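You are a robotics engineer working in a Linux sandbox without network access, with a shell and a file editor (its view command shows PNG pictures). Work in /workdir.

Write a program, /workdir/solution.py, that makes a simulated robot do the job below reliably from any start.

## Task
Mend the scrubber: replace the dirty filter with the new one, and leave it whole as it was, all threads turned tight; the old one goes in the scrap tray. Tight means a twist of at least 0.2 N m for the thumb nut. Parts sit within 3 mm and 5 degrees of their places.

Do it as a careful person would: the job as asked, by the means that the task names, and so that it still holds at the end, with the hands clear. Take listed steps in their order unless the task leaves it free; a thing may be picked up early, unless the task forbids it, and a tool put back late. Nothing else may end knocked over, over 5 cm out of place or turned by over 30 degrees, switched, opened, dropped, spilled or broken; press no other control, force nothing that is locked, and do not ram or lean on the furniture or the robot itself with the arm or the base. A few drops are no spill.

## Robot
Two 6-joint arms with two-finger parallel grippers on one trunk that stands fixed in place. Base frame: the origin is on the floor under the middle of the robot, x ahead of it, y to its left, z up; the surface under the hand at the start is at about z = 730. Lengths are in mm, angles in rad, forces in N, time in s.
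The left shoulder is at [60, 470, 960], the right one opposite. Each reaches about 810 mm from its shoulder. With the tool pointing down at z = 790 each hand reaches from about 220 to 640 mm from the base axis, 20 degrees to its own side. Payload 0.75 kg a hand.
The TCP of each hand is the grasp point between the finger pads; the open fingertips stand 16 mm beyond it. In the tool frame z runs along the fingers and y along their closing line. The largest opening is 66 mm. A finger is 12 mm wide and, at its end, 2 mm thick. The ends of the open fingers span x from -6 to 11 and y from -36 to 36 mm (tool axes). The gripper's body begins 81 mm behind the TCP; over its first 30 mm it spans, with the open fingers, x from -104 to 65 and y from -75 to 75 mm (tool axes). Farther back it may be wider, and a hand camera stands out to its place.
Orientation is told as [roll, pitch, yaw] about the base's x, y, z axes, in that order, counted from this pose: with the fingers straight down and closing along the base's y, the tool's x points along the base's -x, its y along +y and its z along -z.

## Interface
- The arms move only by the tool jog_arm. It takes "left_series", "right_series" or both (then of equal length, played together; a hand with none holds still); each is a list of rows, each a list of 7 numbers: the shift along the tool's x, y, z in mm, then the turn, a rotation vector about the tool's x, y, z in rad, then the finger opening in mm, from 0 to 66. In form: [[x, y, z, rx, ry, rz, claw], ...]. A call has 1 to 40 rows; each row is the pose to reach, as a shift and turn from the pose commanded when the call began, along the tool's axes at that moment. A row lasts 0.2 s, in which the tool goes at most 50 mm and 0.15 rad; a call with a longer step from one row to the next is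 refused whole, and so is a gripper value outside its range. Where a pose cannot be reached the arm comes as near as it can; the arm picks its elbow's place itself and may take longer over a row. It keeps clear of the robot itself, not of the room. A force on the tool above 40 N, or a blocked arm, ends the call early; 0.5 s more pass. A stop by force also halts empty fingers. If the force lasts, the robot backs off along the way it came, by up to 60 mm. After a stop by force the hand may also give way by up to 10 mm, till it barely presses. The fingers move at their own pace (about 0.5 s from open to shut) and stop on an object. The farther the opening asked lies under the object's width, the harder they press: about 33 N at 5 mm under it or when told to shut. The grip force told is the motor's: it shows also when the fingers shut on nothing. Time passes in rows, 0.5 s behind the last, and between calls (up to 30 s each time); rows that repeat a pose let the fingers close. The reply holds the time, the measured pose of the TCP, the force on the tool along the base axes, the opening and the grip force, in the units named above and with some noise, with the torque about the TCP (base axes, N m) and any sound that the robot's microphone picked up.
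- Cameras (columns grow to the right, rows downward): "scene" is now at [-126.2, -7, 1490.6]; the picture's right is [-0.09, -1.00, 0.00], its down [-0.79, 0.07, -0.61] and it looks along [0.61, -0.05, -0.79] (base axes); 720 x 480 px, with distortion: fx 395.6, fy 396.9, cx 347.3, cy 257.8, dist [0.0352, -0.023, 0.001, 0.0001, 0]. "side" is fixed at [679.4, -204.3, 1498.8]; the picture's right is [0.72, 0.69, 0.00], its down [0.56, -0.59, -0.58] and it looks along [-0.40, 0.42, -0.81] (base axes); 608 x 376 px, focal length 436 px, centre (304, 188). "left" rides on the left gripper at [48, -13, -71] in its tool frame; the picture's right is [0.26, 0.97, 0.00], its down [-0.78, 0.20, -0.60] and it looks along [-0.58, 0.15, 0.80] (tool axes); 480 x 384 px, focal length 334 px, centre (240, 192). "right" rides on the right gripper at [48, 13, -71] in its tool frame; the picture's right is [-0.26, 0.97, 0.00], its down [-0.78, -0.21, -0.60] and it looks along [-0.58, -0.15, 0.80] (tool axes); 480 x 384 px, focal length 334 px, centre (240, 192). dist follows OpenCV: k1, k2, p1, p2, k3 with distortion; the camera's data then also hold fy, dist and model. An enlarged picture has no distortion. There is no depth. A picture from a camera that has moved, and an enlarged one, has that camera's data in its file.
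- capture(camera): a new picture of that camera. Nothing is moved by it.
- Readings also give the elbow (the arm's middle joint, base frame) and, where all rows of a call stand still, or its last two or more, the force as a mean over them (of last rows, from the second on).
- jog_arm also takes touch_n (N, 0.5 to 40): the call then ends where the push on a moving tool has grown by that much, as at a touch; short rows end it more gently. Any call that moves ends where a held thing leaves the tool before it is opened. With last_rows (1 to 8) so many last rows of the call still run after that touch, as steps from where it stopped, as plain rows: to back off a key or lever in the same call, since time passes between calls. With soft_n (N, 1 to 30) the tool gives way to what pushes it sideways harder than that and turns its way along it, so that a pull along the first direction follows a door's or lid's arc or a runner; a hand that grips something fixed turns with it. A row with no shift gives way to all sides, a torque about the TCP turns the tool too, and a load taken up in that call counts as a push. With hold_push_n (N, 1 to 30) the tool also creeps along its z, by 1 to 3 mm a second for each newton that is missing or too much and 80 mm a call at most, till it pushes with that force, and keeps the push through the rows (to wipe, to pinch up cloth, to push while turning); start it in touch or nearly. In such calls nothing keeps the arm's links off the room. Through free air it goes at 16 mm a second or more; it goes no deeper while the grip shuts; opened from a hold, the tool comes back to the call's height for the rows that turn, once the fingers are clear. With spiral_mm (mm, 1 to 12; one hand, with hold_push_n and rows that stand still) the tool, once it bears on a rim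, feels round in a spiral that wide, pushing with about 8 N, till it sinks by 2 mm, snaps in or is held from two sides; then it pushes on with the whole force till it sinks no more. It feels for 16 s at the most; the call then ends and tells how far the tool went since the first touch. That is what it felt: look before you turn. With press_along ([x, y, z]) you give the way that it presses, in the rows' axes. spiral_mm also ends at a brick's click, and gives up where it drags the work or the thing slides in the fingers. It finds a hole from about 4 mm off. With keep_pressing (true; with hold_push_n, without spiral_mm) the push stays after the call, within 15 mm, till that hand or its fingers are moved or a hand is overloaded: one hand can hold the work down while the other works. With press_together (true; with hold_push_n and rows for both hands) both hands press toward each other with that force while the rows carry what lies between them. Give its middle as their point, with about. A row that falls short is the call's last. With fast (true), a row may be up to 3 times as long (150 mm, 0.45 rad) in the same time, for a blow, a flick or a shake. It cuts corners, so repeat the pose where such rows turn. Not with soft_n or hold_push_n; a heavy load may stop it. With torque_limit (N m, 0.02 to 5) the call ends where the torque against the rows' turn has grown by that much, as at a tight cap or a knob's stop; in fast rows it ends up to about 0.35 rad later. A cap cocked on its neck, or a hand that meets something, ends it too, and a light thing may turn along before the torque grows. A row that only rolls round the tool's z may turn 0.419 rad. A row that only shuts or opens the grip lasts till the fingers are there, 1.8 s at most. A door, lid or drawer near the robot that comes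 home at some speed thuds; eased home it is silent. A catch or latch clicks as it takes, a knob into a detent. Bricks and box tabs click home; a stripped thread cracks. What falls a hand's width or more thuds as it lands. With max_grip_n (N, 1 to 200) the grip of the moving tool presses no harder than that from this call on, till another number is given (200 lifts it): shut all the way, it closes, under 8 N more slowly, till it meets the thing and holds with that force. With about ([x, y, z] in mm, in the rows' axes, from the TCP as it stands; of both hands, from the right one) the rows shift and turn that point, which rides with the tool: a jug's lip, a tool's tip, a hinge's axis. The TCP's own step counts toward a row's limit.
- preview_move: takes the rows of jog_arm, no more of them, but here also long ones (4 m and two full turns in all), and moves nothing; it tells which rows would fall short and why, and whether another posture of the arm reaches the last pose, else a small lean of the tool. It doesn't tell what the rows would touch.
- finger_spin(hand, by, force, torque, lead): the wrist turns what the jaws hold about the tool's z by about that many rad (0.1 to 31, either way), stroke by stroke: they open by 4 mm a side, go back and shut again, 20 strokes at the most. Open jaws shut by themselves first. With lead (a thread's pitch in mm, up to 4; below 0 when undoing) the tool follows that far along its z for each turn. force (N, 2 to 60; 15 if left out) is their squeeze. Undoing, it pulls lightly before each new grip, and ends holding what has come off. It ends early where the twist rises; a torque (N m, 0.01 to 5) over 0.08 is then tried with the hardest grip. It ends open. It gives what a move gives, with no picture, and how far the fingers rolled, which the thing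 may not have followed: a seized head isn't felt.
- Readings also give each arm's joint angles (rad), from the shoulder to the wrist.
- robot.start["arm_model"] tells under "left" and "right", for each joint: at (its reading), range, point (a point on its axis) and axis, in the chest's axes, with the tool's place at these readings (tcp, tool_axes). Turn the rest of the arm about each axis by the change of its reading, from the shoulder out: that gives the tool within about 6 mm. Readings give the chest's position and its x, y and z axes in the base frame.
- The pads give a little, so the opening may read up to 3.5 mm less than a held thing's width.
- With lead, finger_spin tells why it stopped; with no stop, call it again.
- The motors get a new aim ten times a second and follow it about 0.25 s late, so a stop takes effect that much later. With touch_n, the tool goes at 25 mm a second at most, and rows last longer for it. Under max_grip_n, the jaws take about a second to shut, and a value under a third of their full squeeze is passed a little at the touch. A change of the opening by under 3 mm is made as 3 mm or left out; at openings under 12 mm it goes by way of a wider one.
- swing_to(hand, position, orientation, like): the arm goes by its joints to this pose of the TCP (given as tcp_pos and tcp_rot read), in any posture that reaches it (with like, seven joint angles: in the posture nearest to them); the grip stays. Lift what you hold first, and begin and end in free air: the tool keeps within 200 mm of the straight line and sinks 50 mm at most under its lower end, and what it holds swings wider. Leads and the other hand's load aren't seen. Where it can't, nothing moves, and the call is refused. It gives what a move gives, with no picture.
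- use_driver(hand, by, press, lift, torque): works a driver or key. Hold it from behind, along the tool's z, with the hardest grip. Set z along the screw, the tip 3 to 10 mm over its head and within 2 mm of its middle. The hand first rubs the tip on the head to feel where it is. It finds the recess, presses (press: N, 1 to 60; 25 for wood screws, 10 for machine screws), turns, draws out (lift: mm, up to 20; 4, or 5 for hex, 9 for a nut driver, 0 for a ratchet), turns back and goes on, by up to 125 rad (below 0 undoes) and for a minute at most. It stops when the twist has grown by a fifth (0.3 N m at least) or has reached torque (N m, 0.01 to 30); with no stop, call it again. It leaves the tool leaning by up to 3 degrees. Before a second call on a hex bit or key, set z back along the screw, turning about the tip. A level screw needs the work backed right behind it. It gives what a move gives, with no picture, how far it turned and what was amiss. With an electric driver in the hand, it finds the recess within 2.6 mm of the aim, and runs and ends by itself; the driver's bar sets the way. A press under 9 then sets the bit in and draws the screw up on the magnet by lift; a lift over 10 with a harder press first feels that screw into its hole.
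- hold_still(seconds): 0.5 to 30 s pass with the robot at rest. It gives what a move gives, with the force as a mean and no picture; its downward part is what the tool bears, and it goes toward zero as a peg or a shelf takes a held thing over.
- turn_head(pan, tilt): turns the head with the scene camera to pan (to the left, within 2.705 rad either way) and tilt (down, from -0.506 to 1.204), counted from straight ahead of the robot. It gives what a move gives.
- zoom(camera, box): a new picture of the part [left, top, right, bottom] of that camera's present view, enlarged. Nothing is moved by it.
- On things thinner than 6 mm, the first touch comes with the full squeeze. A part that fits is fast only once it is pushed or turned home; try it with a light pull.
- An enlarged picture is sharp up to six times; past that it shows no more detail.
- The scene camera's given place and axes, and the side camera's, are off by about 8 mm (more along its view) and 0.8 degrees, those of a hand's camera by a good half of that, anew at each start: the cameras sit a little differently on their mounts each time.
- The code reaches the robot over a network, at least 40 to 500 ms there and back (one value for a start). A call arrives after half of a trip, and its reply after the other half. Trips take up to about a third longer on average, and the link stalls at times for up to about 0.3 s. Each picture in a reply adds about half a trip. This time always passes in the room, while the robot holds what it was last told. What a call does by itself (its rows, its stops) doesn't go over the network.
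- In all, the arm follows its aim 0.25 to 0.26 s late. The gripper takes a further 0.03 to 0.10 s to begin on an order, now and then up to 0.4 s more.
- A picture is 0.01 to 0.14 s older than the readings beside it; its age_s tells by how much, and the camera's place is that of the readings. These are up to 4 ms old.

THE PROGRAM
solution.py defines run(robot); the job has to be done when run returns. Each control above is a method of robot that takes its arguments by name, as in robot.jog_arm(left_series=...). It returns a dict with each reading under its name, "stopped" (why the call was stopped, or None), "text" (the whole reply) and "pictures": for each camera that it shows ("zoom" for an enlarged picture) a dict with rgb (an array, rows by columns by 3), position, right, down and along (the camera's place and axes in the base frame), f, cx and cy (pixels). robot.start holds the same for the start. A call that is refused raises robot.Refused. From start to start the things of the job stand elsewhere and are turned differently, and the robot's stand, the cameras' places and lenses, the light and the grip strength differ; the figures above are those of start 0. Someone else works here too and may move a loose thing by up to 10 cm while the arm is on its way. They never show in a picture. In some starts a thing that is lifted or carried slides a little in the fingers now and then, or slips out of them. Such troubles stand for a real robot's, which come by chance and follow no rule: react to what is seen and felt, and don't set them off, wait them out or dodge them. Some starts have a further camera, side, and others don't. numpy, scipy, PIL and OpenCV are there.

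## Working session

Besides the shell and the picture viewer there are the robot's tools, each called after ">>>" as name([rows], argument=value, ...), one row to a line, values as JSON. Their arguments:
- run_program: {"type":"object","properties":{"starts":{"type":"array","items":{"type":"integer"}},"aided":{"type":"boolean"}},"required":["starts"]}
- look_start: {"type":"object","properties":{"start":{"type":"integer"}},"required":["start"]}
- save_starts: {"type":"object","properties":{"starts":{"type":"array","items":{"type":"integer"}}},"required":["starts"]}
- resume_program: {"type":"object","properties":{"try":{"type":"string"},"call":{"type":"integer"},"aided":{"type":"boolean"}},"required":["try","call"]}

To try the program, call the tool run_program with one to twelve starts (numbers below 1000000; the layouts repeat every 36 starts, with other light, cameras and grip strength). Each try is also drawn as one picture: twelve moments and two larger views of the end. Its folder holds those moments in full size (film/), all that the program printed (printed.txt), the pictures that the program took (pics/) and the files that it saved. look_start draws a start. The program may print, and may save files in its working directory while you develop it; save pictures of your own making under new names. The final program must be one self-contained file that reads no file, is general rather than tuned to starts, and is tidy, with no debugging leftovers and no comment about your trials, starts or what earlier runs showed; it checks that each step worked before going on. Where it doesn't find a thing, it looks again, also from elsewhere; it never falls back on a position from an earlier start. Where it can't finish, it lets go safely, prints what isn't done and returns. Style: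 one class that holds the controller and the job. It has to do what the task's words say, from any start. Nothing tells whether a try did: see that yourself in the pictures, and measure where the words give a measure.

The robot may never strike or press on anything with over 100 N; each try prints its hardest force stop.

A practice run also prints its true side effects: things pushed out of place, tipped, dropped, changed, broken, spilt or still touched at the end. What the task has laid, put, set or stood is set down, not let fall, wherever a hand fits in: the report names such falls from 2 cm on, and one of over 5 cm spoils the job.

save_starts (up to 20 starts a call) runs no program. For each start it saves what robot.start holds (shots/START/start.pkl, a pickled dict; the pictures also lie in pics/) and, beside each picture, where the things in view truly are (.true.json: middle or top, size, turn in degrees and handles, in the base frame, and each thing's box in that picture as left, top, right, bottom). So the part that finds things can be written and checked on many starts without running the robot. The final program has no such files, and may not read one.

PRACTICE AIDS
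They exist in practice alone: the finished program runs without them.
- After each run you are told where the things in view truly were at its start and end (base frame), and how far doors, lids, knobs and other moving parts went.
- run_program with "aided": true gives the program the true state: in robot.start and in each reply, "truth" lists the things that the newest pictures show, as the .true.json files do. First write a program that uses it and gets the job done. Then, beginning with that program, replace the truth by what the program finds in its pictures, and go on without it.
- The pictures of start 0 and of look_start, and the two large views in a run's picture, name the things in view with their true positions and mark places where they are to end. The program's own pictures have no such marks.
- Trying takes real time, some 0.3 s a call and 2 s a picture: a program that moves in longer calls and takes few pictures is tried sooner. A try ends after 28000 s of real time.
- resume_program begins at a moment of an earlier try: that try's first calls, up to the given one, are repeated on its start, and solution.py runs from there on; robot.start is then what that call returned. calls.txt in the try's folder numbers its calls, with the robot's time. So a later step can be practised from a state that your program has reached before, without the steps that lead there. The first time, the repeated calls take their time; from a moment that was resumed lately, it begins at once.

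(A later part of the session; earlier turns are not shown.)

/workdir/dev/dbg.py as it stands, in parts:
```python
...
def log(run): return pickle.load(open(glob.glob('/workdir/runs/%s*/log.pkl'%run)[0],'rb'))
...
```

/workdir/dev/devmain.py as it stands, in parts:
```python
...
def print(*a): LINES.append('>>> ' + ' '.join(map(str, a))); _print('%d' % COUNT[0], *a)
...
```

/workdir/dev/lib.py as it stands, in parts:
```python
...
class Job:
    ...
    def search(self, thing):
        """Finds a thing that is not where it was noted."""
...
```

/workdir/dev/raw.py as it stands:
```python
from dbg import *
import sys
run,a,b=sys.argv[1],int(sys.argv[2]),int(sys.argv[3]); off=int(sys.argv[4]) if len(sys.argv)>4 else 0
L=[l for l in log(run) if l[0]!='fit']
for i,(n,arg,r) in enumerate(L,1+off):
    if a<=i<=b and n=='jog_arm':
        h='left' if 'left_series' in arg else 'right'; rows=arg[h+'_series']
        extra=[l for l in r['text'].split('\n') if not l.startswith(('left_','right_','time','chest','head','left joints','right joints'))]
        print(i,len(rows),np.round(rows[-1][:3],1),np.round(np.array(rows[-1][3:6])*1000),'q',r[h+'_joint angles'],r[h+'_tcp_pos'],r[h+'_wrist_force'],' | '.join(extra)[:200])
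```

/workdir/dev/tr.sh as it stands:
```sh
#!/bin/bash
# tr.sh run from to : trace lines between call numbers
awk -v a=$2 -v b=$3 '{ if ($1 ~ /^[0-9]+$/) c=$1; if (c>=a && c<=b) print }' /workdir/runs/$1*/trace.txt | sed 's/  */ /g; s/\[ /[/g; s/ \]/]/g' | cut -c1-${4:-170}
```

View /tmp/a.png

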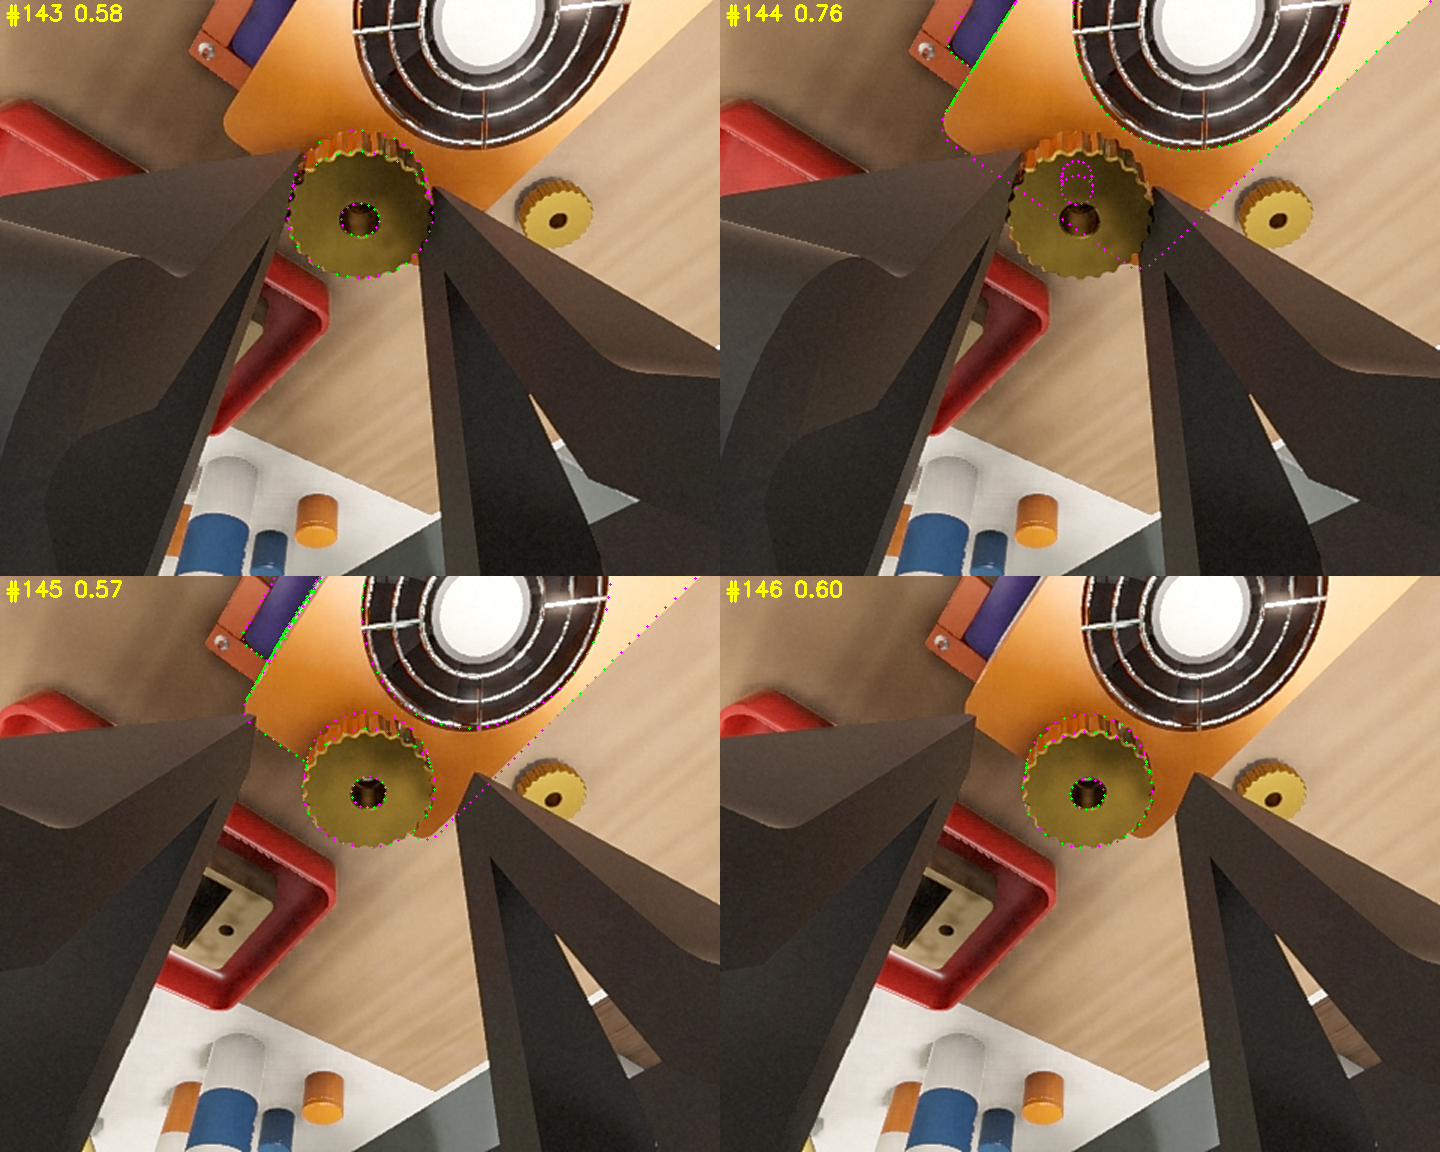

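```bash
cd /workdir/dev; cat > st.py <<'E'
from dbg import *
import sys
def strokes(run):
    L=[l for l in log(run) if l[0]!='fit']; out=[]
    def nuts(r): return [t for t in r.get('truth',[]) if t['name']=='thumb nut']
    def base(r): return [t for t in r.get('truth',[]) if t['name']=='scrubber fan']
    for i in range(1,len(L)):
        n,a,r=L[i]; p=L[i-1][2]
        if n!='jog_arm' or 'left_series' not in a or 'left_joint angles' not in p: continue
        rows=np.array(a['left_series'])
        if rows[-1][6]>0 or abs(rows[:,:5]).max()>1e-6 or abs(rows[-1][5])<0.5: continue
        d=r['left_joint angles'][6]-p['left_joint angles'][6]
        tcp=np.array(p['left_tcp_pos'])
        if not nuts(p) or not nuts(r): continue
        a0=min(nuts(p),key=lambda t:np.linalg.norm(t['centre']-tcp)); a1=min(nuts(r),key=lambda t:np.linalg.norm(t['centre']-tcp))
        miss=(np.degrees(d)-(a1['yaw']-a0['yaw'])+180)%360-180
        out.append((i+1,p['left_grasp_force'],np.degrees(d),miss,a0['centre'],a1['centre'],a0['tilt'],a1['tilt'],np.array(r['left_tcp_pos'])-tcp,p['left_wrist_force'][2],r['left_wrist_force'][2],r['left_moment'][2],bool(r.get('stopped'))))
    return out
if __name__=='__main__':
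  for run in sys.argv[1:]:
    print(run)
    for s in strokes(run): print('%d g%.0f d%.0f miss%.0f z%d>%d dxy%d,%d tilt%d>%d hand%s Fz%.0f>%.0f M%.2f %s'%(s[0],s[1],s[2],s[3],s[4][2],s[5][2],s[5][0]-s[4][0],s[5][1]-s[4][1],s[6],s[7],np.round(s[8]).astype(int),s[9],s[10],s[11],'STOP'*s[12]))
E
python st.py 020_start85 020_start90 020_start100
```

```text
020_start85
32 g33 d50 miss0 z829>829 dxy0,0 tilt0>0 hand[0 0 0] Fz7>8 M-0.01 
43 g8 d315 miss10 z829>830 dxy0,1 tilt0>0 hand[-1  0 -3] Fz6>6 M-0.03 
54 g8 d314 miss2 z830>831 dxy0,0 tilt0>0 hand[0 0 0] Fz3>6 M-0.01 
64 g8 d314 miss2 z831>832 dxy0,1 tilt0>0 hand[-1  0 -2] Fz7>7 M-0.01 
76 g8 d315 miss1 z832>833 dxy0,0 tilt0>0 hand[ 1  0 -1] Fz8>7 M-0.01 
87 g9 d314 miss1 z833>834 dxy0,0 tilt0>0 hand[0 0 0] Fz6>8 M-0.04 
98 g10 d314 miss2 z834>835 dxy0,0 tilt0>0 hand[ 1  1 -1] Fz8>8 M-0.02 
110 g9 d314 miss1 z835>835 dxy0,-1 tilt0>0 hand[1 0 0] Fz7>9 M-0.03 
121 g9 d314 miss0 z835>835 dxy0,0 tilt0>0 hand[1 0 0] Fz6>5 M-0.01 
156 g33 d50 miss-0 z829>829 dxy0,1 tilt0>0 hand[ 0 -2  0] Fz6>4 M-0.06 
171 g9 d314 miss2 z829>830 dxy0,0 tilt0>0 hand[0 0 0] Fz4>6 M0.00 
182 g8 d314 miss1 z830>831 dxy0,0 tilt0>0 hand[0 0 0] Fz4>5 M-0.04 
196 g8 d314 miss2 z831>832 dxy1,-1 tilt0>0 hand[0 0 0] Fz4>7 M-0.02 
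208 g8 d314 miss5 z832>833 dxy0,0 tilt0>0 hand[ 1  0 -2] Fz8>7 M-0.05 
221 g8 d314 miss2 z833>834 dxy0,0 tilt0>0 hand[-1  0  0] Fz7>8 M-0.05 
233 g8 d314 miss3 z834>835 dxy0,0 tilt0>0 hand[ 0  0 -2] Fz6>5 M-0.02 
247 g9 d314 miss2 z835>835 dxy0,0 tilt0>0 hand[ 0  0 -2] Fz9>3 M-0.02 
259 g8 d314 miss-1 z835>835 dxy0,0 tilt0>0 hand[0 0 0] Fz6>6 M-0.05 
550 g34 d-85 miss-0 z835>835 dxy0,0 tilt0>0 hand[0 0 0] Fz5>4 M0.05 
560 g9 d-314 miss-1 z835>834 dxy0,0 tilt0>0 hand[ 0  0 -2] Fz5>4 M0.03 
570 g10 d-315 miss-2 z834>833 dxy0,0 tilt0>0 hand[ 0  1 -1] Fz6>5 M0.03 
581 g8 d-314 miss-0 z833>832 dxy-1,0 tilt0>0 hand[ 0  0 -1] Fz6>4 M0.00 
591 g8 d-314 miss-2 z832>832 dxy1,0 tilt0>0 hand[ 1  0 -2] Fz5>3 M0.00 
601 g8 d-314 miss-0 z832>831 dxy0,0 tilt0>0 hand[ 0  0 -1] Fz5>4 M0.04 
612 g8 d-314 miss-0 z831>830 dxy1,0 tilt0>0 hand[ 0  0 -2] Fz5>4 M0.02 
624 g8 d-313 miss-104 z830>833 dxy-8,4 tilt0>6 hand[8 1 1] Fz6>1 M-0.03 STOP
020_start90
32 g33 d51 miss-0 z829>829 dxy0,0 tilt0>0 hand[ 0 -1  0] Fz10>8 M-0.03 
44 g8 d314 miss2 z829>830 dxy0,0 tilt0>0 hand[ 0 -1  0] Fz5>8 M-0.03 
54 g9 d314 miss3 z830>831 dxy0,0 tilt0>0 hand[0 0 0] Fz5>5 M-0.06 
65 g8 d314 miss3 z831>832 dxy0,0 tilt0>0 hand[ 0  0 -1] Fz8>7 M-0.09 
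77 g8 d314 miss1 z832>833 dxy0,0 tilt0>0 hand[1 0 0] Fz6>8 M-0.03 
89 g8 d314 miss1 z833>834 dxy0,0 tilt0>0 hand[1 0 0] Fz5>8 M-0.01 
100 g8 d314 miss0 z834>835 dxy0,0 tilt0>0 hand[0 0 0] Fz7>6 M-0.04 
112 g8 d314 miss-0 z835>835 dxy0,-1 tilt0>0 hand[1 0 0] Fz7>6 M-0.04 
127 g9 d314 miss0 z835>835 dxy1,0 tilt0>0 hand[0 0 0] Fz7>6 M-0.02 
164 g33 d51 miss0 z830>830 dxy0,0 tilt0>0 hand[ 0 -2  0] Fz2>3 M-0.02 
175 g8 d314 miss3 z829>830 dxy0,0 tilt0>0 hand[ 0  0 -1] Fz6>8 M-0.06 
188 g8 d314 miss6 z830>831 dxy0,1 tilt0>0 hand[-2 -2 -4] Fz8>4 M-0.06 
201 g8 d314 miss3 z831>832 dxy1,-1 tilt0>0 hand[0 0 0] Fz3>6 M0.02 
213 g8 d314 miss2 z832>833 dxy0,0 tilt0>1 hand[1 0 0] Fz8>6 M-0.01 
226 g8 d314 miss2 z833>834 dxy0,0 tilt0>0 hand[ 0  0 -4] Fz8>7 M-0.03 
239 g8 d315 miss2 z834>835 dxy0,0 tilt0>0 hand[ 0  1 -3] Fz9>7 M-0.08 
251 g8 d314 miss6 z835>835 dxy-1,1 tilt1>0 hand[ 0  1 -3] Fz7>1 M-0.02 
263 g8 d314 miss2 z835>835 dxy0,0 tilt0>0 hand[ 0  0 -2] Fz3>7 M-0.02 
521 g33 d-85 miss0 z835>835 dxy0,0 tilt0>0 hand[0 0 0] Fz11>5 M0.00 
532 g9 d-314 miss-0 z835>834 dxy0,0 tilt0>0 hand[ 0  0 -2] Fz7>9 M0.02 
544 g8 d-314 miss0 z834>833 dxy0,0 tilt0>0 hand[ 1  1 -1] Fz6>3 M0.01 
556 g8 d-315 miss-1 z834>832 dxy0,0 tilt0>0 hand[ 1 -1 -2] Fz5>8 M0.02 
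568 g9 d-314 miss-0 z832>832 dxy0,0 tilt0>0 hand[ 0  0 -1] Fz8>4 M0.00 
578 g8 d-314 miss-0 z832>831 dxy1,0 tilt0>0 hand[ 1  0 -2] Fz5>6 M-0.07 
591 g9 d-314 miss1 z831>830 dxy0,0 tilt0>0 hand[ 0  0 -2] Fz9>5 M0.01 
603 g8 d-314 miss-84 z830>830 dxy-2,1 tilt0>2 hand[ 4 -2 -4] Fz9>4 M0.07 
717 g33 d-85 miss-0 z836>835 dxy-1,0 tilt1>0 hand[ 1  0 -1] Fz4>7 M0.01 
731 g8 d-314 miss-9 z835>834 dxy0,-1 tilt0>0 hand[ 1  0 -5] Fz4>4 M0.01 
743 g8 d-315 miss-3 z834>833 dxy0,0 tilt0>0 hand[ 0  1 -3] Fz7>2 M0.05 
756 g8 d-314 miss0 z833>833 dxy0,0 tilt0>0 hand[ 1  1 -3] Fz5>3 M0.03 
768 g8 d-314 miss3 z832>832 dxy0,0 tilt0>0 hand[ 0  1 -4] Fz4>4 M0.01 
781 g9 d-313 miss1 z832>831 dxy0,0 tilt0>0 hand[ 1  0 -2] Fz5>7 M0.04 
791 g8 d-314 miss-1 z831>830 dxy-1,0 tilt0>0 hand[ 0  1 -2] Fz5>3 M0.02 
802 g9 d-313 miss-96 z830>829 dxy0,0 tilt0>0 hand[ 0  1 -4] Fz2>3 M0.12 
815 g9 d-161 miss128 z829>832 dxy7,1 tilt0>4 hand[-9 -6  3] Fz6>1 M0.00 STOP
829 g9 d-168 miss-166 z829>833 dxy7,-10 tilt0>8 hand[-10  -3   5] Fz4>-0 M-0.02 STOP
020_start100
31 g33 d51 miss-0 z829>829 dxy1,0 tilt0>0 hand[ 0 -1  0] Fz5>6 M-0.02 
43 g8 d314 miss3 z829>830 dxy0,0 tilt0>0 hand[ 0  0 -1] Fz6>8 M-0.02 
54 g8 d314 miss1 z830>831 dxy0,0 tilt0>0 hand[0 0 0] Fz5>5 M-0.01 
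66 g10 d314 miss-0 z831>832 dxy0,0 tilt0>0 hand[2 2 0] Fz5>8 M-0.04 
77 g8 d314 miss8 z832>833 dxy0,0 tilt0>0 hand[-1 -1 -1] Fz6>9 M-0.03 
92 g9 d314 miss2 z833>834 dxy0,0 tilt0>0 hand[ 1  0 -2] Fz4>6 M-0.02 
103 g8 d314 miss0 z834>835 dxy1,0 tilt0>0 hand[ 0  0 -1] Fz4>9 M-0.01 
114 g9 d314 miss-0 z835>835 dxy0,0 tilt0>0 hand[1 0 0] Fz7>7 M-0.01 
128 g9 d314 miss-4 z835>835 dxy1,1 tilt0>0 hand[-1  0 -2] Fz7>4 M-0.01 
162 g33 d50 miss0 z829>829 dxy-1,0 tilt0>0 hand[ 0 -1  0] Fz14>5 M0.01 
176 g9 d314 miss5 z830>830 dxy0,0 tilt0>0 hand[ 1  0 -3] Fz2>2 M0.01 
189 g9 d314 miss2 z830>832 dxy-1,1 tilt0>0 hand[ 1  0 -3] Fz9>0 M-0.02 
200 g9 d314 miss5 z831>833 dxy-2,1 tilt0>1 hand[-2  0 -1] Fz8>-0 M-0.05 
212 g9 d314 miss6 z832>833 dxy0,0 tilt0>0 hand[ 1  0 -6] Fz5>8 M-0.01 
225 g9 d315 miss3 z833>834 dxy0,0 tilt0>0 hand[ 0  0 -9] Fz3>1 M-0.08 
237 g9 d314 miss11 z834>835 dxy0,0 tilt0>0 hand[ 0  0 -6] Fz8>1 M0.02 
249 g10 d314 miss1 z835>835 dxy0,0 tilt0>0 hand[ 0  0 -1] Fz8>2 M0.00 
260 g9 d314 miss2 z835>835 dxy0,0 tilt0>1 hand[ 0  1 -6] Fz7>4 M-0.03 
270 g9 d314 miss1 z835>836 dxy0,1 tilt0>1 hand[ 0  0 -2] Fz4>1 M0.00 
567 g33 d-85 miss0 z835>835 dxy-1,0 tilt0>0 hand[1 0 0] Fz4>2 M0.02 
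578 g9 d-314 miss-8 z835>835 dxy0,0 tilt0>0 hand[ 1  2 -4] Fz6>3 M0.02 
589 g9 d-315 miss-1 z834>833 dxy0,0 tilt0>0 hand[ 0  0 -2] Fz8>5 M0.05 
601 g8 d-314 miss0 z833>832 dxy0,0 tilt0>0 hand[ 0  0 -2] Fz4>9 M0.00 
612 g9 d-314 miss-7 z832>832 dxy-1,0 tilt0>1 hand[ 1  2 -4] Fz6>4 M0.00 
624 g9 d-314 miss-2 z832>831 dxy0,0 tilt0>0 hand[ 0  1 -2] Fz5>4 M0.02 
636 g8 d-314 miss-1 z831>830 dxy0,0 tilt0>0 hand[ 0  0 -2] Fz7>5 M0.05 
648 g8 d-314 miss-101 z830>829 dxy0,0 tilt0>0 hand[ 0  1 -4] Fz8>1 M0.11 
659 g8 d-314 miss60 z829>833 dxy-9,0 tilt0>6 hand[9 6 1] Fz7>2 M0.00 STOP
```

```bash
cd /workdir/dev; grep -h finger_spin ../runs/00[78]*/calls.txt ../runs/016*/calls.txt | cut -c1-250; python - <<'E'
from dbg import *
for run in ('016_start100',):
    L=[l for l in log(run) if l[0]!='fit']
    for i,(n,a,r) in enumerate(L):
        if n=='finger_spin':
            print(a, [l for l in r['text'].split('\n') if not l.startswith(('left_','right_','chest','head'))], r['left_tcp_pos'], L[i-1][2].get('left_tcp_pos'),[(t['name'],t['centre'],t['tilt']) for t in r['truth'] if t['name'] in('thumb nut','scrubber fan')])
E
grep -h "torque" ../runs/019*/trace.txt | head; python st.py 019_start72 019_start100 | grep "d-"
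```

```text
26 86.9 s finger_spin
13 93.0 s finger_spin
15 165.1 s finger_spin
17 192.0 s finger_spin
43 227.7 s finger_spin
54 90.6 s finger_spin
55 92.7 s finger_spin
578 g8 d-314 miss-1 z835>835 dxy0,0 tilt0>0 hand[ 1  0 -1] Fz4>0 M0.02 
587 g8 d-314 miss-0 z834>834 dxy1,-1 tilt0>0 hand[ 1  0 -1] Fz6>4 M0.00 
598 g9 d-315 miss-1 z834>833 dxy0,0 tilt0>0 hand[ 1  1 -2] Fz5>4 M0.03 
613 g9 d-314 miss-1 z833>832 dxy0,-1 tilt0>0 hand[ 1  0 -2] Fz6>3 M0.02 
624 g8 d-315 miss0 z832>831 dxy0,0 tilt0>0 hand[ 0  0 -1] Fz2>1 M0.05 
636 g9 d-314 miss-0 z831>830 dxy0,0 tilt0>0 hand[ 0  0 -1] Fz2>2 M0.01 
742 g10 d-315 miss-0 z836>835 dxy0,1 tilt1>0 hand[ 0  0 -1] Fz3>-1 M0.04 
753 g8 d-314 miss-0 z834>834 dxy0,-1 tilt0>0 hand[ 0  0 -1] Fz5>1 M0.05 
764 g8 d-314 miss-0 z834>833 dxy0,0 tilt0>0 hand[ 0  1 -2] Fz7>4 M0.08 
773 g8 d-314 miss0 z833>832 dxy0,0 tilt0>0 hand[ 0  0 -1] Fz3>7 M0.02 
784 g8 d-314 miss0 z832>831 dxy1,1 tilt0>0 hand[0 0 0] Fz3>0 M0.05 
794 g9 d-314 miss-0 z831>830 dxy0,-1 tilt0>0 hand[ 0 -1 -1] Fz4>6 M0.02 
2179 g9 d-314 miss-0 z835>835 dxy0,0 tilt0>0 hand[ 0 -1 -1] Fz4>4 M0.02 
2189 g8 d-314 miss-0 z834>834 dxy1,-1 tilt0>0 hand[ 1  0 -1] Fz5>3 M0.03 
2205 g8 d-314 miss-1 z834>833 dxy-1,0 tilt0>0 hand[ 0  1 -2] Fz3>1 M0.05 
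2217 g8 d-314 miss-3 z833>832 dxy0,0 tilt0>0 hand[ 0  0 -2] Fz7>6 M0.00 
2226 g8 d-315 miss-4 z832>831 dxy0,0 tilt0>0 hand[ 0  1 -2] Fz3>2 M0.04 
2237 g9 d-314 miss-1 z831>830 dxy0,0 tilt0>0 hand[ 0  0 -1] Fz5>3 M0.05 
2431 g9 d-314 miss-3 z835>834 dxy0,0 tilt0>0 hand[ 0  1 -5] Fz0>-0 M0.01 
2442 g10 d-315 miss-1 z834>834 dxy-1,0 tilt0>0 hand[ 0  0 -2] Fz7>2 M0.09 
2454 g8 d-314 miss-13 z834>833 dxy-1,0 tilt0>0 hand[-2  1 -7] Fz2>0 M0.03 
2466 g8 d-314 miss-1 z833>832 dxy1,-1 tilt0>0 hand[ 0 -1 -3] Fz1>7 M0.05 
2479 g9 d-314 miss-6 z832>831 dxy0,0 tilt0>0 hand[ 1  0 -3] Fz1>0 M0.03 
2490 g8 d-314 miss-4 z831>830 dxy0,0 tilt0>0 hand[ 0  0 -3] Fz1>1 M0.01 Traceback (most recent call last):
  File "<stdin>", line 3, in <module>
  File "/workdir/dev/dbg.py", line 17, in log
    def log(run): return pickle.load(open(glob.glob('/workdir/runs/%s*/log.pkl'%run)[0],'rb'))
                                          ~~~~~~~~~~~~~~~~~~~~~~~~~~~~~~~~~~~~~~~~~~^^^
IndexError: list index out of range
```

```bash
cd /workdir/dev; python - <<'E'
import re,glob
for f in sorted(glob.glob('/workdir/runs/020*/trace.txt')):
    out=[];step=None;prev=None
    for l in open(f):
        if '=====' in l: step=int(l.split()[3]); out.append('\n  s%d'%step) if step in(1,2,9,10) else None
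        m=re.search(r'roll J7 (\S+) gap (\S+) (\S+) .*\[\s*(\S+)\s+(\S+)\s+(\S+)\s*\]$',l.strip())
        if m and step in (1,2,9,10) and float(m[3])<15:
            h=float(m[6])-16.3-823
            if prev and int(l.split()[0])-prev[0]<=2 and abs(float(m[1])-prev[2])>1: out.append('%.0f>%.0f'%(prev[1],h))
            prev=(int(l.split()[0]),h,float(m[1]))
    print(f.split('/')[3],' '.join(out))
E
```

```text
020_start100 
  s1 7>6 8>7 4>4 8>6 10>8 10>9 12>12 12>9 
  s2 7>3 5>-1 5>0 6>0 10>0 6>-0 8>7 5>-1 9>5 
  s9 15>12 13>11 11>9 11>8 12>10 10>8 9>5 
  s9
020_start112 
  s1 6>5 7>6 6>5 7>7 10>10 10>8 6>5 10>10 
  s2 1>-1 10>2 5>0 6>-0 5>-0 10>5 9>6 5>0 
  s9 12>7 7>5 10>6 7>5 6>4 4>1 5>2 
  s9 
  s9 6>1 
  s10 12>10 7>1 8>4 9>2 8>2 8>4 
  s10
020_start72 
  s1 5>3 5>4 5>4 7>7 9>7 8>7 10>10 11>10 12>11 
  s2 6>5 5>4 8>6 8>8 12>11 8>8 12>10 11>9 
  s9 
  s9 11>9 11>10 12>10 11>7 9>8 8>4 7>3 
  s9 
  s9 
  s9 
  s9 
  s9 
  s9
020_start75 
  s1 4>4 6>6 9>9 8>7 9>7 10>10 11>9 11>10 11>10 
  s2 5>0 8>2 11>4 9>1 10>0 10>7 12>1 14>8 
  s9 
  s9 13>8 11>8 11>7 8>4 7>3 4>-0 
  s9 
  s9 
  s9 
  s9 
  s9 
  s9
020_start79 
  s1 6>6 4>3 8>6 10>8 
  s1 7>7 9>8 10>8 10>9 
  s2 11>7 3>-0 2>0 4>0 12>7 10>3 11>0 
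  s9 11>7 14>9 12>8 12>10 12>10 10>7 8>3 
  s9
020_start81 
  s1 6>3 7>4 6>-0 8>6 7>6 9>8 10>8 10>8 
  s2 7>-0 
  s2
020_start85 
  s1 7>4 6>5 8>6 6>5 11>11 11>10 10>10 10>10 
  s2 8>7 6>4 9>9 8>5 10>8 9>6 13>10 12>11 
  s9 11>9 11>10 8>7 10>8 9>7 7>5 
  s9
020_start90 
  s1 6>6 8>8 10>9 7>7 8>9 11>12 12>11 10>10 
  s2 6>5 9>6 9>8 9>8 9>6 10>7 12>9 12>10 
  s9 11>9 9>8 7>5 8>6 6>5 6>4 5>2 
  s10 9>3 9>6 6>3 8>4 6>4 7>5 5>0 
  s10 
  s10
```

```bash
cd /workdir/dev; ./tr.sh 020_start79 74 92 150; python raw.py 020_start79 83 88;  ./tr.sh 020_start72 515 550 150 
```

```text
74 t135 TRUE nut 431,71,833,125,0
74 t135 roll J7 2.735 gap 25.3 8.5 F [-4.1, 2.6, 5.8] M -0.05 [426.8 72. 847.7]
78 t140 lift 2 2.9
80 t144 sight left True #24 0.71 [0.4 0.1 0.2 -0. 0.1 -0.1] s1 [426.6 36.9 739.1] -90.3 [29 11 -12 -87 27 -78] 
80 t144 rise 3.59 exp 3.26 #25 0.59 [0.4 0.2 0.3 0. 0. 0.]
84 t150 settle 3 True [-0.2 0.3 1. -0.3 -0.3 -0.]
85 t152 roll J7 -2.747 gap 25.3 7.7 F [-1.8, 3.6, 2.4] M -0.01 [429. 71.2 847.]
87 t156 STOP row 8 (left hand): the force on the tool passed its limit at 51 N (the readings are from after the stop)
87 t156 TRUE base 432,35,787,-90,2; fan 433,36,816,-90,2; cart 432,36,797,-90,2; old 432,35,777,-90,2; nut 434,72,835,-130,2 434,0,831,-90,2
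>>> Trying again: the left hand was stopped.
88 t157 TRUE base 430,35,785,-90,0; fan 430,35,815,-90,0; cart 430,35,796,-90,0; old 430,35,776,-90,0; nut 430,71,833,-131,0 430,-1,829,-90,0
89 t160 move [430.5 88.7 886.2] [-0.1 -1.8 1.1 -0.3 -0. 0.] [-0.6, 0.1, -3.5]
89 t160 ===== 1 take off the left nut
91 t165 sight left True #26 0.71 [-1. 0.3 0.2 -0. 0.1 -0.] s2 [426.7 37.5 738.8] -90.4 [29 11 -10 -87 25 -78] 
92 t168 settle 1 True [-0.4 1.6 -1.1 0.2 0.2 0.]
83 3 [-0.6  0.1  2.8] [ 2. -4.  1.] q [0.796, 0.775, 0.0, 1.079, 0.087, 1.278, -2.749] [427.6, 70.3, 850.2] [-6.3, 6.7, -0.1] 
84 3 [ 2.4  1.  -0. ] [-5. 12.  0.] q [0.796, 0.775, 0.0, 1.077, 0.087, 1.271, -2.749] [429.0, 68.8, 850.4] [-5.0, 6.1, 0.1] 
85 1 [0. 0. 0.] [0. 0. 0.] q [0.798, 0.777, 0.0, 1.075, 0.082, 1.262, -2.747] [431.0, 68.2, 850.2] [-1.8, 3.6, 2.4] 
86 1 [-0.9 -1.7  6.5] [  8. -10.   0.] q [0.798, 0.777, 0.0, 1.075, 0.082, 1.264, -2.747] [431.0, 68.3, 850.0] [-3.7, 4.7, 4.2] 
87 14 [0. 0. 0.] [  0.   0. 786.] q [0.787, 0.775, 0.0, 1.077, 0.075, 1.314, -0.363] [428.5, 80.1, 850.6] [-2.9, -0.5, -0.3] stops so far: 1, the hardest at 51 N | stopped in row 8 (left hand): the force on the tool passed its limit at 51 N (the readings are from after the stop); the commanded pose is now the measured one
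88 1 [0. 0. 0.] [0. 0. 0.] q [0.78, 0.775, 0.0, 1.077, 0.066, 1.312, -0.37] [431.8, 83.5, 850.0] [2.1, -2.2, 0.7] stops so far: 1, the hardest at 51 N
515 t848 lift 1 -1.6
516 t848 hold fan True #134 0.67 [-0. 0. -0. 0.1 0.1 -0.] [14.5 0.1 0.1 -0.3 1.3 0.6]
517 t850 TRUE cart 381,83,843,-90,1
517 t850 settle 1 True [-1.7 0. 1.3 -0.6 -0.4 -0.1]
519 t852 TRUE cart 379,85,842,-90,0
519 t852 settle 1 True [-0.1 -0. -4.4 -0.4 -0.4 -0.2]
520 t855 TRUE base 378,85,787,-90,3; cart 376,86,832,-90,2; new 377,85,778,-90,3
520 t855 dab [2.5 -1.2 4.3 -1.4 -1.3 -0.4] [-1.9, 0.8, 1.9] h 19.5
521 t858 TRUE cart 376,86,811,-90,1
521 t858 move press [375.1 100. 828.] [-0.1 0.6 -0.6 -0. 0.1 -0.2] [2.8, -2.7, 1.0]
522 t858 hold fan True #135 0.64 [0.2 -0. 0.3 -0. -1. -0.1] [14.7 0.1 0.3 -0.3 0.3 0.5]
524 t860 TRUE base 380,85,785,-90,0; cart 380,84,796,-90,0; new 380,85,776,-90,0
526 t862 sight left False #136 0.43 [-1.5 -0.4 -0.2 -0.6 0.5 0.1] s8 [379.3 85.6 740.4] -90.1 [18 8 -19 -59 29 -62] 
528 t866 sight left True #137 0.59 [-0.9 -0.7 -0.2 -0. 0. 0.1] s1 [379.2 85.9 740.1] -90.0 [18 9 -21 -59 28 -62] 
528 t866 ===== 9 tighten the left nut
528 t866 plan left nut left 0 [1.2 0. 21.8] [246. 114.6 738.5] y-90 t0.0
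530 t870 look left left nut True #138 0.72 [-0.8 -0.4 0.8 -0.3 -0.3 -0.] [245.5 115.7 739.8] y-90 t0.0
531 t873 TRUE nut 245,115,746,-58,2
531 t873 settle 1 True [-1.3 -0.1 -0.3 -0.3 0.1 -0.4]
532 t873 look left left nut True #139 0.49 [0.2 -0. -0.2 -0.1 0.2 0.] [245.4 115.6 740.] y-90 t0.0
533 t876 STOP row 8 (left hand): touch
533 t876 TRUE fan 289,79,759,-86,162; nut 249,114,749,-66,41 288,115,747,-13,18
533 t876 move [248.1 107.4 782.] [-2.7 7. -19.2 1.4 0.9 -0.2] [-2.1, -0.1, 4.1]
534 t877 TRUE fan 285,78,762,-89,142; nut 243,114,745,-58,0 291,114,749,-18,38
535 t878 TRUE fan 286,78,761,-89,144; nut 292,114,748,-18,36
537 t880 TRUE nut 293,114,748,-17,34
537 t880 settle 4 False [-2.1 6.7 -14.3 1.9 0.8 -0.1]
>>> Trying again: the fingers did not come round the left nut.
538 t881 TRUE fan 287,77,761,-89,146
539 t884 TRUE fan 294,77,755,-86,170; nut 299,112,747,-17,10
539 t884 move [250.4 107.4 824.] [-2.7 0.3 -7.8 0.8 0.3 -0.] [-0.1, 1.1, -3.3]
539 t884 ===== 9 tighten the left nut
539 t884 plan left nut left 0 [1.2 0. 21.8] [245.4 115.6 740.] y-90 t0.0
541 t886 look left left nut True #140 0.75 [1.6 -1.8 -0.5 -0.3 -0.3 0.] [243.6 114.3 739.9] y-90 t0.0
543 t890 TRUE fan 294,75,755,-86,171
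543 t890 settle 2 True [0.6 1.4 1.4 0.2 0.1 -0.2]
544 t890 look left left nut True #141 0.48 [-0.9 -0.3 0.7 -0.1 0. -0.] [243.4 115. 740.3] y-90 t0.0
545 t892 settle 1 True [-0.1 0. -1.6 -0.3 -0.1 -0.2]
546 t894 TRUE fan 284,70,765,-93,127; nut 303,112,745,-18,0
546 t894 move [243.5 112.4 767.5] [-0.2 1.4 -4.4 0.2 -0.1 0.1] [0.1, -1.2, 1.8]
547 t895 TRUE fan 280,70,767,-95,114
548 t896 TRUE fan 288,70,764,-95,134
548 t896 settle 2 True [-0.6 -0.6 -0. -0.1 -0. 0.1]
549 t897 TRUE fan 292,71,759,-88,157
549 t897 roll J7 -0.417 gap 24.5 33.5 F [0.1, 0.6, 3.0] M 0.01 [243.6 115.7 762.]
550 t899 TRUE fan 296,70,755,-87,170; nut 243,117,760,-58,1
550 t899 move [243.6 117.4 776.4] [-0. -1.7 0.6 -0.4 -0. -0.1] [1.7, -3.2, -3.8]
```

```bash
cd /workdir/dev; ./tr.sh 020_start72 655 700 170; ./tr.sh 020_start72 290 345 130 | grep -v "sight left True" 
```

```text
655 t1072 settle 1 True [-0. -0.4 1.3 -0.4 -0.3 -0.1]
656 t1074 roll J7 2.749 gap 25.4 9.5 F [-1.5, 2.2, 0.0] M -0.02 [380.7 120.6 846.6]
658 t1079 TRUE nut 381,121,829,153,0
658 t1079 roll J7 -2.731 gap 25.7 10.3 F [-3.0, 2.9, -0.1] M 0.11 [380.8 121.4 842.1]
661 t1082 lift 1 2.1
663 t1086 sight left True #165 0.50 [0.4 0.3 1.7 -0.3 0.4 -0.] s8 [381.2 84.2 741.2] -89.7 [19 7 -17 -59 18 -65] 
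663 t1086 rise 0.65 exp 0.31 #166 0.55 [-0.2 -0.2 0.3 0.1 -0. -0.]
665 t1090 settle 1 True [-0.8 0.3 -0.9 -0.1 0. -0.1]
666 t1092 roll J7 2.745 gap 25.2 8.0 F [-1.6, 1.9, 4.3] M -0.04 [381.4 119.1 847.5]
668 t1096 STOP row 10 (left hand): the held thing left the tool
668 t1096 TRUE base 392,84,793,-90,14; cart 395,83,803,-90,14; new 390,83,784,-90,14; nut 402,119,836,151,14
>>> Trying again: the left hand was stopped.
669 t1097 TRUE base 403,84,797,-90,26; cart 409,84,807,-90,26; new 400,83,789,-90,26; nut 423,120,837,149,26
670 t1100 TRUE base 383,84,788,-90,5; cart 384,84,799,-90,5; new 382,83,779,-90,5; nut 387,120,832,151,5
670 t1100 move [392.8 135.7 892.6] [1.8 2.3 0.9 0.1 -0.1 0.1] [0.4, 0.5, -3.2]
670 t1100 ===== 9 tighten the left nut
672 t1107 sight left False #167 0.38 [-0.7 3.9 -0.4 0.8 -0.7 -1.] s36 [381.2 84.2 741.2] -89.7 [19 7 -17 -59 18 -65] 
673 t1110 settle 1 True [-1.2 -0.3 -2.9 0.2 0.3 -0.3]
674 t1110 sight left False #168 0.35 [0.2 5.7 1.7 -0.4 0. -0.3] s40 [381.2 84.2 741.2] -89.7 [19 7 -17 -59 18 -65] 
676 t1118 sight left True #169 0.50 [0.1 -0.8 -0.6 1.2 -0.2 -0.9] s30 [380.3 84.5 740.7] -90.4 [17 9 -20 -57 23 -68] 
>>> Trying again: the scrubber has shifted.
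676 t1118 ===== 9 tighten the left nut
678 t1125 sight left False #170 0.39 [-1.1 7.1 -3.3 0.1 -0.2 -0.4] s93 [380.3 84.5 740.7] -90.4 [17 9 -20 -57 23 -68] 
679 t1128 settle 1 True [-0.6 -1.1 -2.6 -0.9 -0.8 -0.]
680 t1128 sight left False #171 0.47 [-4.6 5.3 -10.8 0.8 -0.9 -0.4] s194 [380.3 84.5 740.7] -90.4 [17 9 -20 -57 23 -68] 
682 t1135 sight left True #172 0.48 [0.5 0.2 -0.2 1.1 -0.3 -0.3] s19 [379.7 84.7 740.4] -90.5 [16 9 -22 -55 27 -70] 
>>> Trying again: the scrubber has shifted.
682 t1135 ===== 9 tighten the left nut
684 t1142 sight left False #173 0.40 [-1.5 7.1 -2.8 -0.3 -0.2 -0.2] s92 [379.7 84.7 740.4] -90.5 [16 9 -22 -55 27 -70] 
685 t1145 settle 1 True [-0.5 -1. -2.5 -0.6 -0.6 0.2]
686 t1145 sight left False #174 0.48 [-4.7 6. -10.6 1.2 -0.2 -0.3] s189 [379.7 84.7 740.4] -90.5 [16 9 -22 -55 27 -70] 
688 t1152 sight left True #175 0.49 [-0.2 0.5 -0.3 1.1 -0. -0.1] s19 [379.1 85.1 740.2] -90.5 [15 10 -23 -52 30 -72] 
>>> Trying again: the scrubber has shifted.
688 t1152 ===== 9 tighten the left nut
690 t1159 sight left False #176 0.38 [-1.4 5.9 -0.9 1.2 -0.5 -0.2] s59 [379.1 85.1 740.2] -90.5 [15 10 -23 -52 30 -72] 
692 t1163 settle 2 True [0.2 0.7 -0.7 -0.7 -0.5 0.1]
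693 t1163 sight left False #177 0.38 [-2.6 4.2 -10.7 -0.1 -0.6 -0.3] s149 [379.1 85.1 740.2] -90.5 [15 10 -23 -52 30 -72] 
695 t1171 sight left True #178 0.48 [-0. -0. 0.6 1. -0. -0.1] s12 [378.2 85.5 740.1] -90.5 [15 10 -23 -50 32 -73] 
>>> Trying again: the scrubber has shifted.
695 t1171 ===== 9 tighten the left nut
697 t1178 sight left False #179 0.37 [-2.2 7.1 -2.7 -0.5 0.2 0.] s96 [378.2 85.5 740.1] -90.5 [15 10 -23 -50 32 -73] 
699 t1182 settle 2 True [0.2 -0.4 -0.5 -0.8 -0.7 -0.]
700 t1182 sight left False #180 0.35 [-1.6 6.8 -1.5 1.7 -0.3 -0.5] s66 [378.2 85.5 740.1] -90.5 [15 10 -23 -50 32 -73] 
292 t478 look left right nut True #74 0.59 [-1.1 -0.1 1. 0.2 -0. -0.] [289.4 116.9 739.4] y-0 t0.0
292 t478 ===== 3 take off the fan
298 t490 settle 4 True [-0. 0. 0.7 0.3 0.1 -0.2]
302 t495 settle 3 True [0.9 0.2 -1.1 -0.3 -0.1 -0.2]
303 t496 TRUE cart 380,83,796,-90,0
303 t496 roll J7 -0.629 gap 52.9 33.2 F [0.1, -0.7, 9.5] M -0.06 [379.8 81. 830.5]
304 t496 TRUE fan 380,83,815,-90,0
304 t496 hold fan True #77 0.77 [0.4 -0.4 -0.8 0. 0.2 0.1] [-0.6 -0. -1.7 0. 0.1 -0.]
305 t499 TRUE fan 380,84,825,-91,0
305 t499 move [379.6 81.7 841.4] [0.6 -0.2 3.1 0.1 -0. 0.4] [-1.0, 0.8, -4.2]
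306 t501 STOP row 6 (left hand): the held thing left the tool
306 t501 TRUE fan 380,85,815,-89,0
>>> Trying again: the fan slipped out of the hand.
308 t506 move [379.1 83.5 898.3] [0.6 -0.8 -0.8 -0.1 -0. -0.3] [0.4, -0.6, -3.4]
308 t506 ===== 3 take off the fan
311 t509 look left fan True #78 0.81 [-0.7 -0.3 0.3 0.5 -0.9 0.7] [379.8 85.7 808.2] y-89 t0.0
313 t512 look left fan True #79 0.79 [0.4 -0.1 -0.4 0.2 0.4 0.4] [379.7 85.4 807.8] y-89 t0.0
316 t520 settle 1 True [-0.2 1.4 0.4 0.2 0.1 0.1]
318 t522 settle 1 True [0. -0.6 0. -0.1 -0.4 0.1]
319 t523 roll J7 -0.629 gap 52.9 33.5 F [-0.3, 0.0, 7.3] M -0.06 [380.5 83. 828.3]
320 t523 hold fan True #82 0.74 [-0.5 0.1 -0.4 -0.1 0.1 0.5] [0.3 0. 0.7 0.3 0. 0.5]
321 t526 TRUE fan 379,86,826,-89,0; cart 379,85,796,-90,0
321 t526 move [379.1 84.1 840.] [1.2 -1.5 2.4 -0.4 -0.4 -0.1] [1.1, -0.3, -4.3]
322 t528 TRUE fan 378,85,840,-90,0
322 t528 move [378.6 82.7 853.6] [1.8 -0.1 0.4 -0.2 0.1 0.2] [0.2, 1.2, -4.2]
323 t530 TRUE fan 382,85,855,-90,0
323 t530 move [382.1 82.8 868.5] [-1.8 -0.2 -0.9 0.1 0.1 0.1] [-0.1, -1.0, -3.2]
324 t530 hold fan True #83 0.77 [0. 0. -0.1 0.1 0.1 0.] [0.4 0. 0.6 0.4 0.1 0.5]
325 t530 spots scrap tray 0.45 [399.6 250.1 740.] y-1 t0.0
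325 t530 spots new filter 0.74 [360.8 -34.6 738.2] y40 t0.0; 0.08 [257.7 -166.9 739.8] y-0 t0.0; 0.06 [540.3 8.9 740.6] y90 t0.0; 
325 t530 place fan [266.2 264.3 739.7] y0 t0.0
326 t537 TRUE fan 265,260,783,1,1
327 t537 hold fan True #89 0.68 [-0.2 -0. 0.2 0.1 -0.1 -0.1] [0.2 0. 0.8 0.5 -0. 0.5]
328 t539 TRUE fan 264,264,781,0,0
328 t539 settle 1 True [0.9 -0.3 -4.3 0.1 -0.1 -0.]
329 t543 TRUE fan 264,265,747,0,0
329 t543 move press [268.9 265.5 760.1] [0.2 -1.1 -5.4 -0.3 0.4 0.1] [-4.6, 5.8, 21.0]
333 t547 look left fan True #90 0.83 [-0.2 -0.5 1. -0.2 1. -0.2] [265.9 265. 740.3] y0 t0.0
333 t547 ===== 4 take off the cartridge
339 t559 settle 4 True [0.4 -0.8 0.5 -0.3 -0.3 -0.]
342 t562 settle 2 True [0.5 -0.5 0.7 -0.3 -0.3 0.1]
343 t564 roll J7 -0.628 gap 52.9 32.5 F [2.7, -0.4, 3.4] M -0.08 [378.8 84.3 808.6]
344 t564 hold cartridge True #93 0.85 [-0.7 -0.6 -0.1 0.1 -0.1 -0.2] [0.7 0.1 1.1 0.4 -0.6 -0.1]
345 t567 TRUE cart 378,85,807,-90,0
345 t567 move [378.6 84.1 819.7] [0.7 -0.6 2.9 -0.1 -0.2 0.1] [1.7, -1.8, -4.0]
```

```bash
cd /workdir/dev; ./tr.sh 020_start72 436 503 175 | grep -v "sight left True\|settle" 
```

```text
436 t727 ===== 8 fit the fan
436 t727 plan fan left 0 [3. 0. 21.8] [265.9 265. 740.3] y0 t0.0
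438 t733 look left fan True #122 0.81 [-1.8 1.4 0.6 0.3 0.1 -0.2] [264.1 266.3 740.9] y-0 t0.0
441 t737 look left fan True #123 0.79 [0.8 -0.3 -0.5 0.2 0.7 0.2] [265. 266.1 740.3] y0 t0.0
442 t740 move [268.1 266.9 761.8] [-0.1 -0.9 1.3 -0.2 -0.1 0.1] [-3.0, 3.7, 2.8]
443 t741 roll J7 0.836 gap 52.9 33.1 F [-1.9, 1.6, 1.1] M -0.03 [268.5 266.4 762.]
444 t743 TRUE fan 265,265,765,0,0
444 t743 move [268.5 266.1 779.9] [-0.1 0.3 -3. 0.2 0. 0.] [0.6, 0.5, -5.2]
445 t743 hold fan True #124 0.76 [0.4 0.4 -0.9 -0. 0.4 -0.] [-0.1 -0. -0.8 -0.2 0.4 0.]
446 t748 STOP row 20 (left hand): the held thing left the tool
446 t748 TRUE fan 286,89,756,-85,168; nut 289,115,747,-13,12
>>> Trying again: the fan slipped out of the hand.
448 t753 move [377.3 82.8 909.1] [1.4 -1. 0. 0.1 -0.1 -0.2] [-0.6, -0.2, -4.2]
448 t753 ===== 8 fit the fan
451 t756 look left fan True #125 0.60 [-0.2 -8.2 -0.6 -3.5 -0.3 -0.3] [371.1 85.8 807.8] y-90 t3.5
453 t760 look left fan True #126 0.55 [-0.6 3.9 -7.1 -1.5 -0.1 -0.1] [374.6 86.3 800.5] y-91 t5.0
453 t760 plan fan left 0 [-11. 0. 21.8] [374.6 86.3 800.5] y-91 t5.0
455 t765 look left fan True #127 0.59 [-4.8 4.3 -5.2 -0.2 0. -0.] [378.5 91.1 794.8] y-91 t5.2
458 t769 look left fan True #128 0.62 [5.6 1.6 -1.9 4.2 0.4 0.2] [379.8 85.5 792.8] y-90 t0.0
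460 t774 move [381.5 97.1 817.8] [-1.6 -0.7 -2.1 0.3 0.4 0.] [-0.5, -0.9, 2.0]
462 t777 roll J7 -0.653 gap 52.9 33.2 F [-2.5, 4.4, 3.4] M -0.04 [379. 97.4 813.3]
463 t778 TRUE cart 379,85,808,-90,1
463 t778 move [378.5 98.2 825.9] [0.5 -0.8 2.4 -0.4 -0.3 -0.] [1.2, 0.7, -4.3]
464 t778 hold fan True #129 0.62 [-0.2 -0.8 -1. -0.3 0.1 0.6] [14.7 0.1 0.3 -0.4 -0. 0.7]
465 t780 TRUE cart 379,84,858,-90,0
466 t780 hold fan True #130 0.66 [0. 0. -0. -0.1 -0. -0.] [14.7 0.1 0.3 -0.4 -0. 0.7]
467 t782 TRUE cart 384,80,848,-90,2
468 t784 TRUE cart 380,84,844,-90,1
474 t793 TRUE cart 381,81,842,-90,1
474 t793 dab [-1.6 2.7 -5.8 1.1 0.6 -0.3] [-3.4, 3.8, 16.9] h 30.0
475 t794 lift 1 -1.4
476 t794 hold fan True #131 0.67 [-0.2 -0. -0.2 0.1 1.1 0.] [14.5 0.1 0.1 -0.3 1. 0.7]
483 t804 TRUE cart 379,82,843,-90,0
490 t814 dab [-0.8 1.6 -5.9 0.2 0.4 0.2] [-3.8, 3.9, 14.3] h 29.9
491 t816 TRUE cart 381,81,844,-90,1
491 t816 lift 1 -0.3
492 t816 hold fan True #132 0.68 [-0. 0. -0.1 0.1 0.2 -0.] [14.5 0.1 0.1 -0.2 1.3 0.7]
494 t818 TRUE cart 381,84,844,-90,0
495 t820 TRUE cart 380,86,844,-90,1
498 t824 TRUE cart 382,84,844,-90,1
499 t825 TRUE cart 379,86,843,-90,0
501 t828 TRUE cart 379,84,843,-90,0
503 t832 TRUE cart 382,85,842,-90,0
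503 t832 dab [-2.4 0.3 -6. -0.2 -0.2 -0.1] [-2.2, 2.4, 11.0] h 29.9
```

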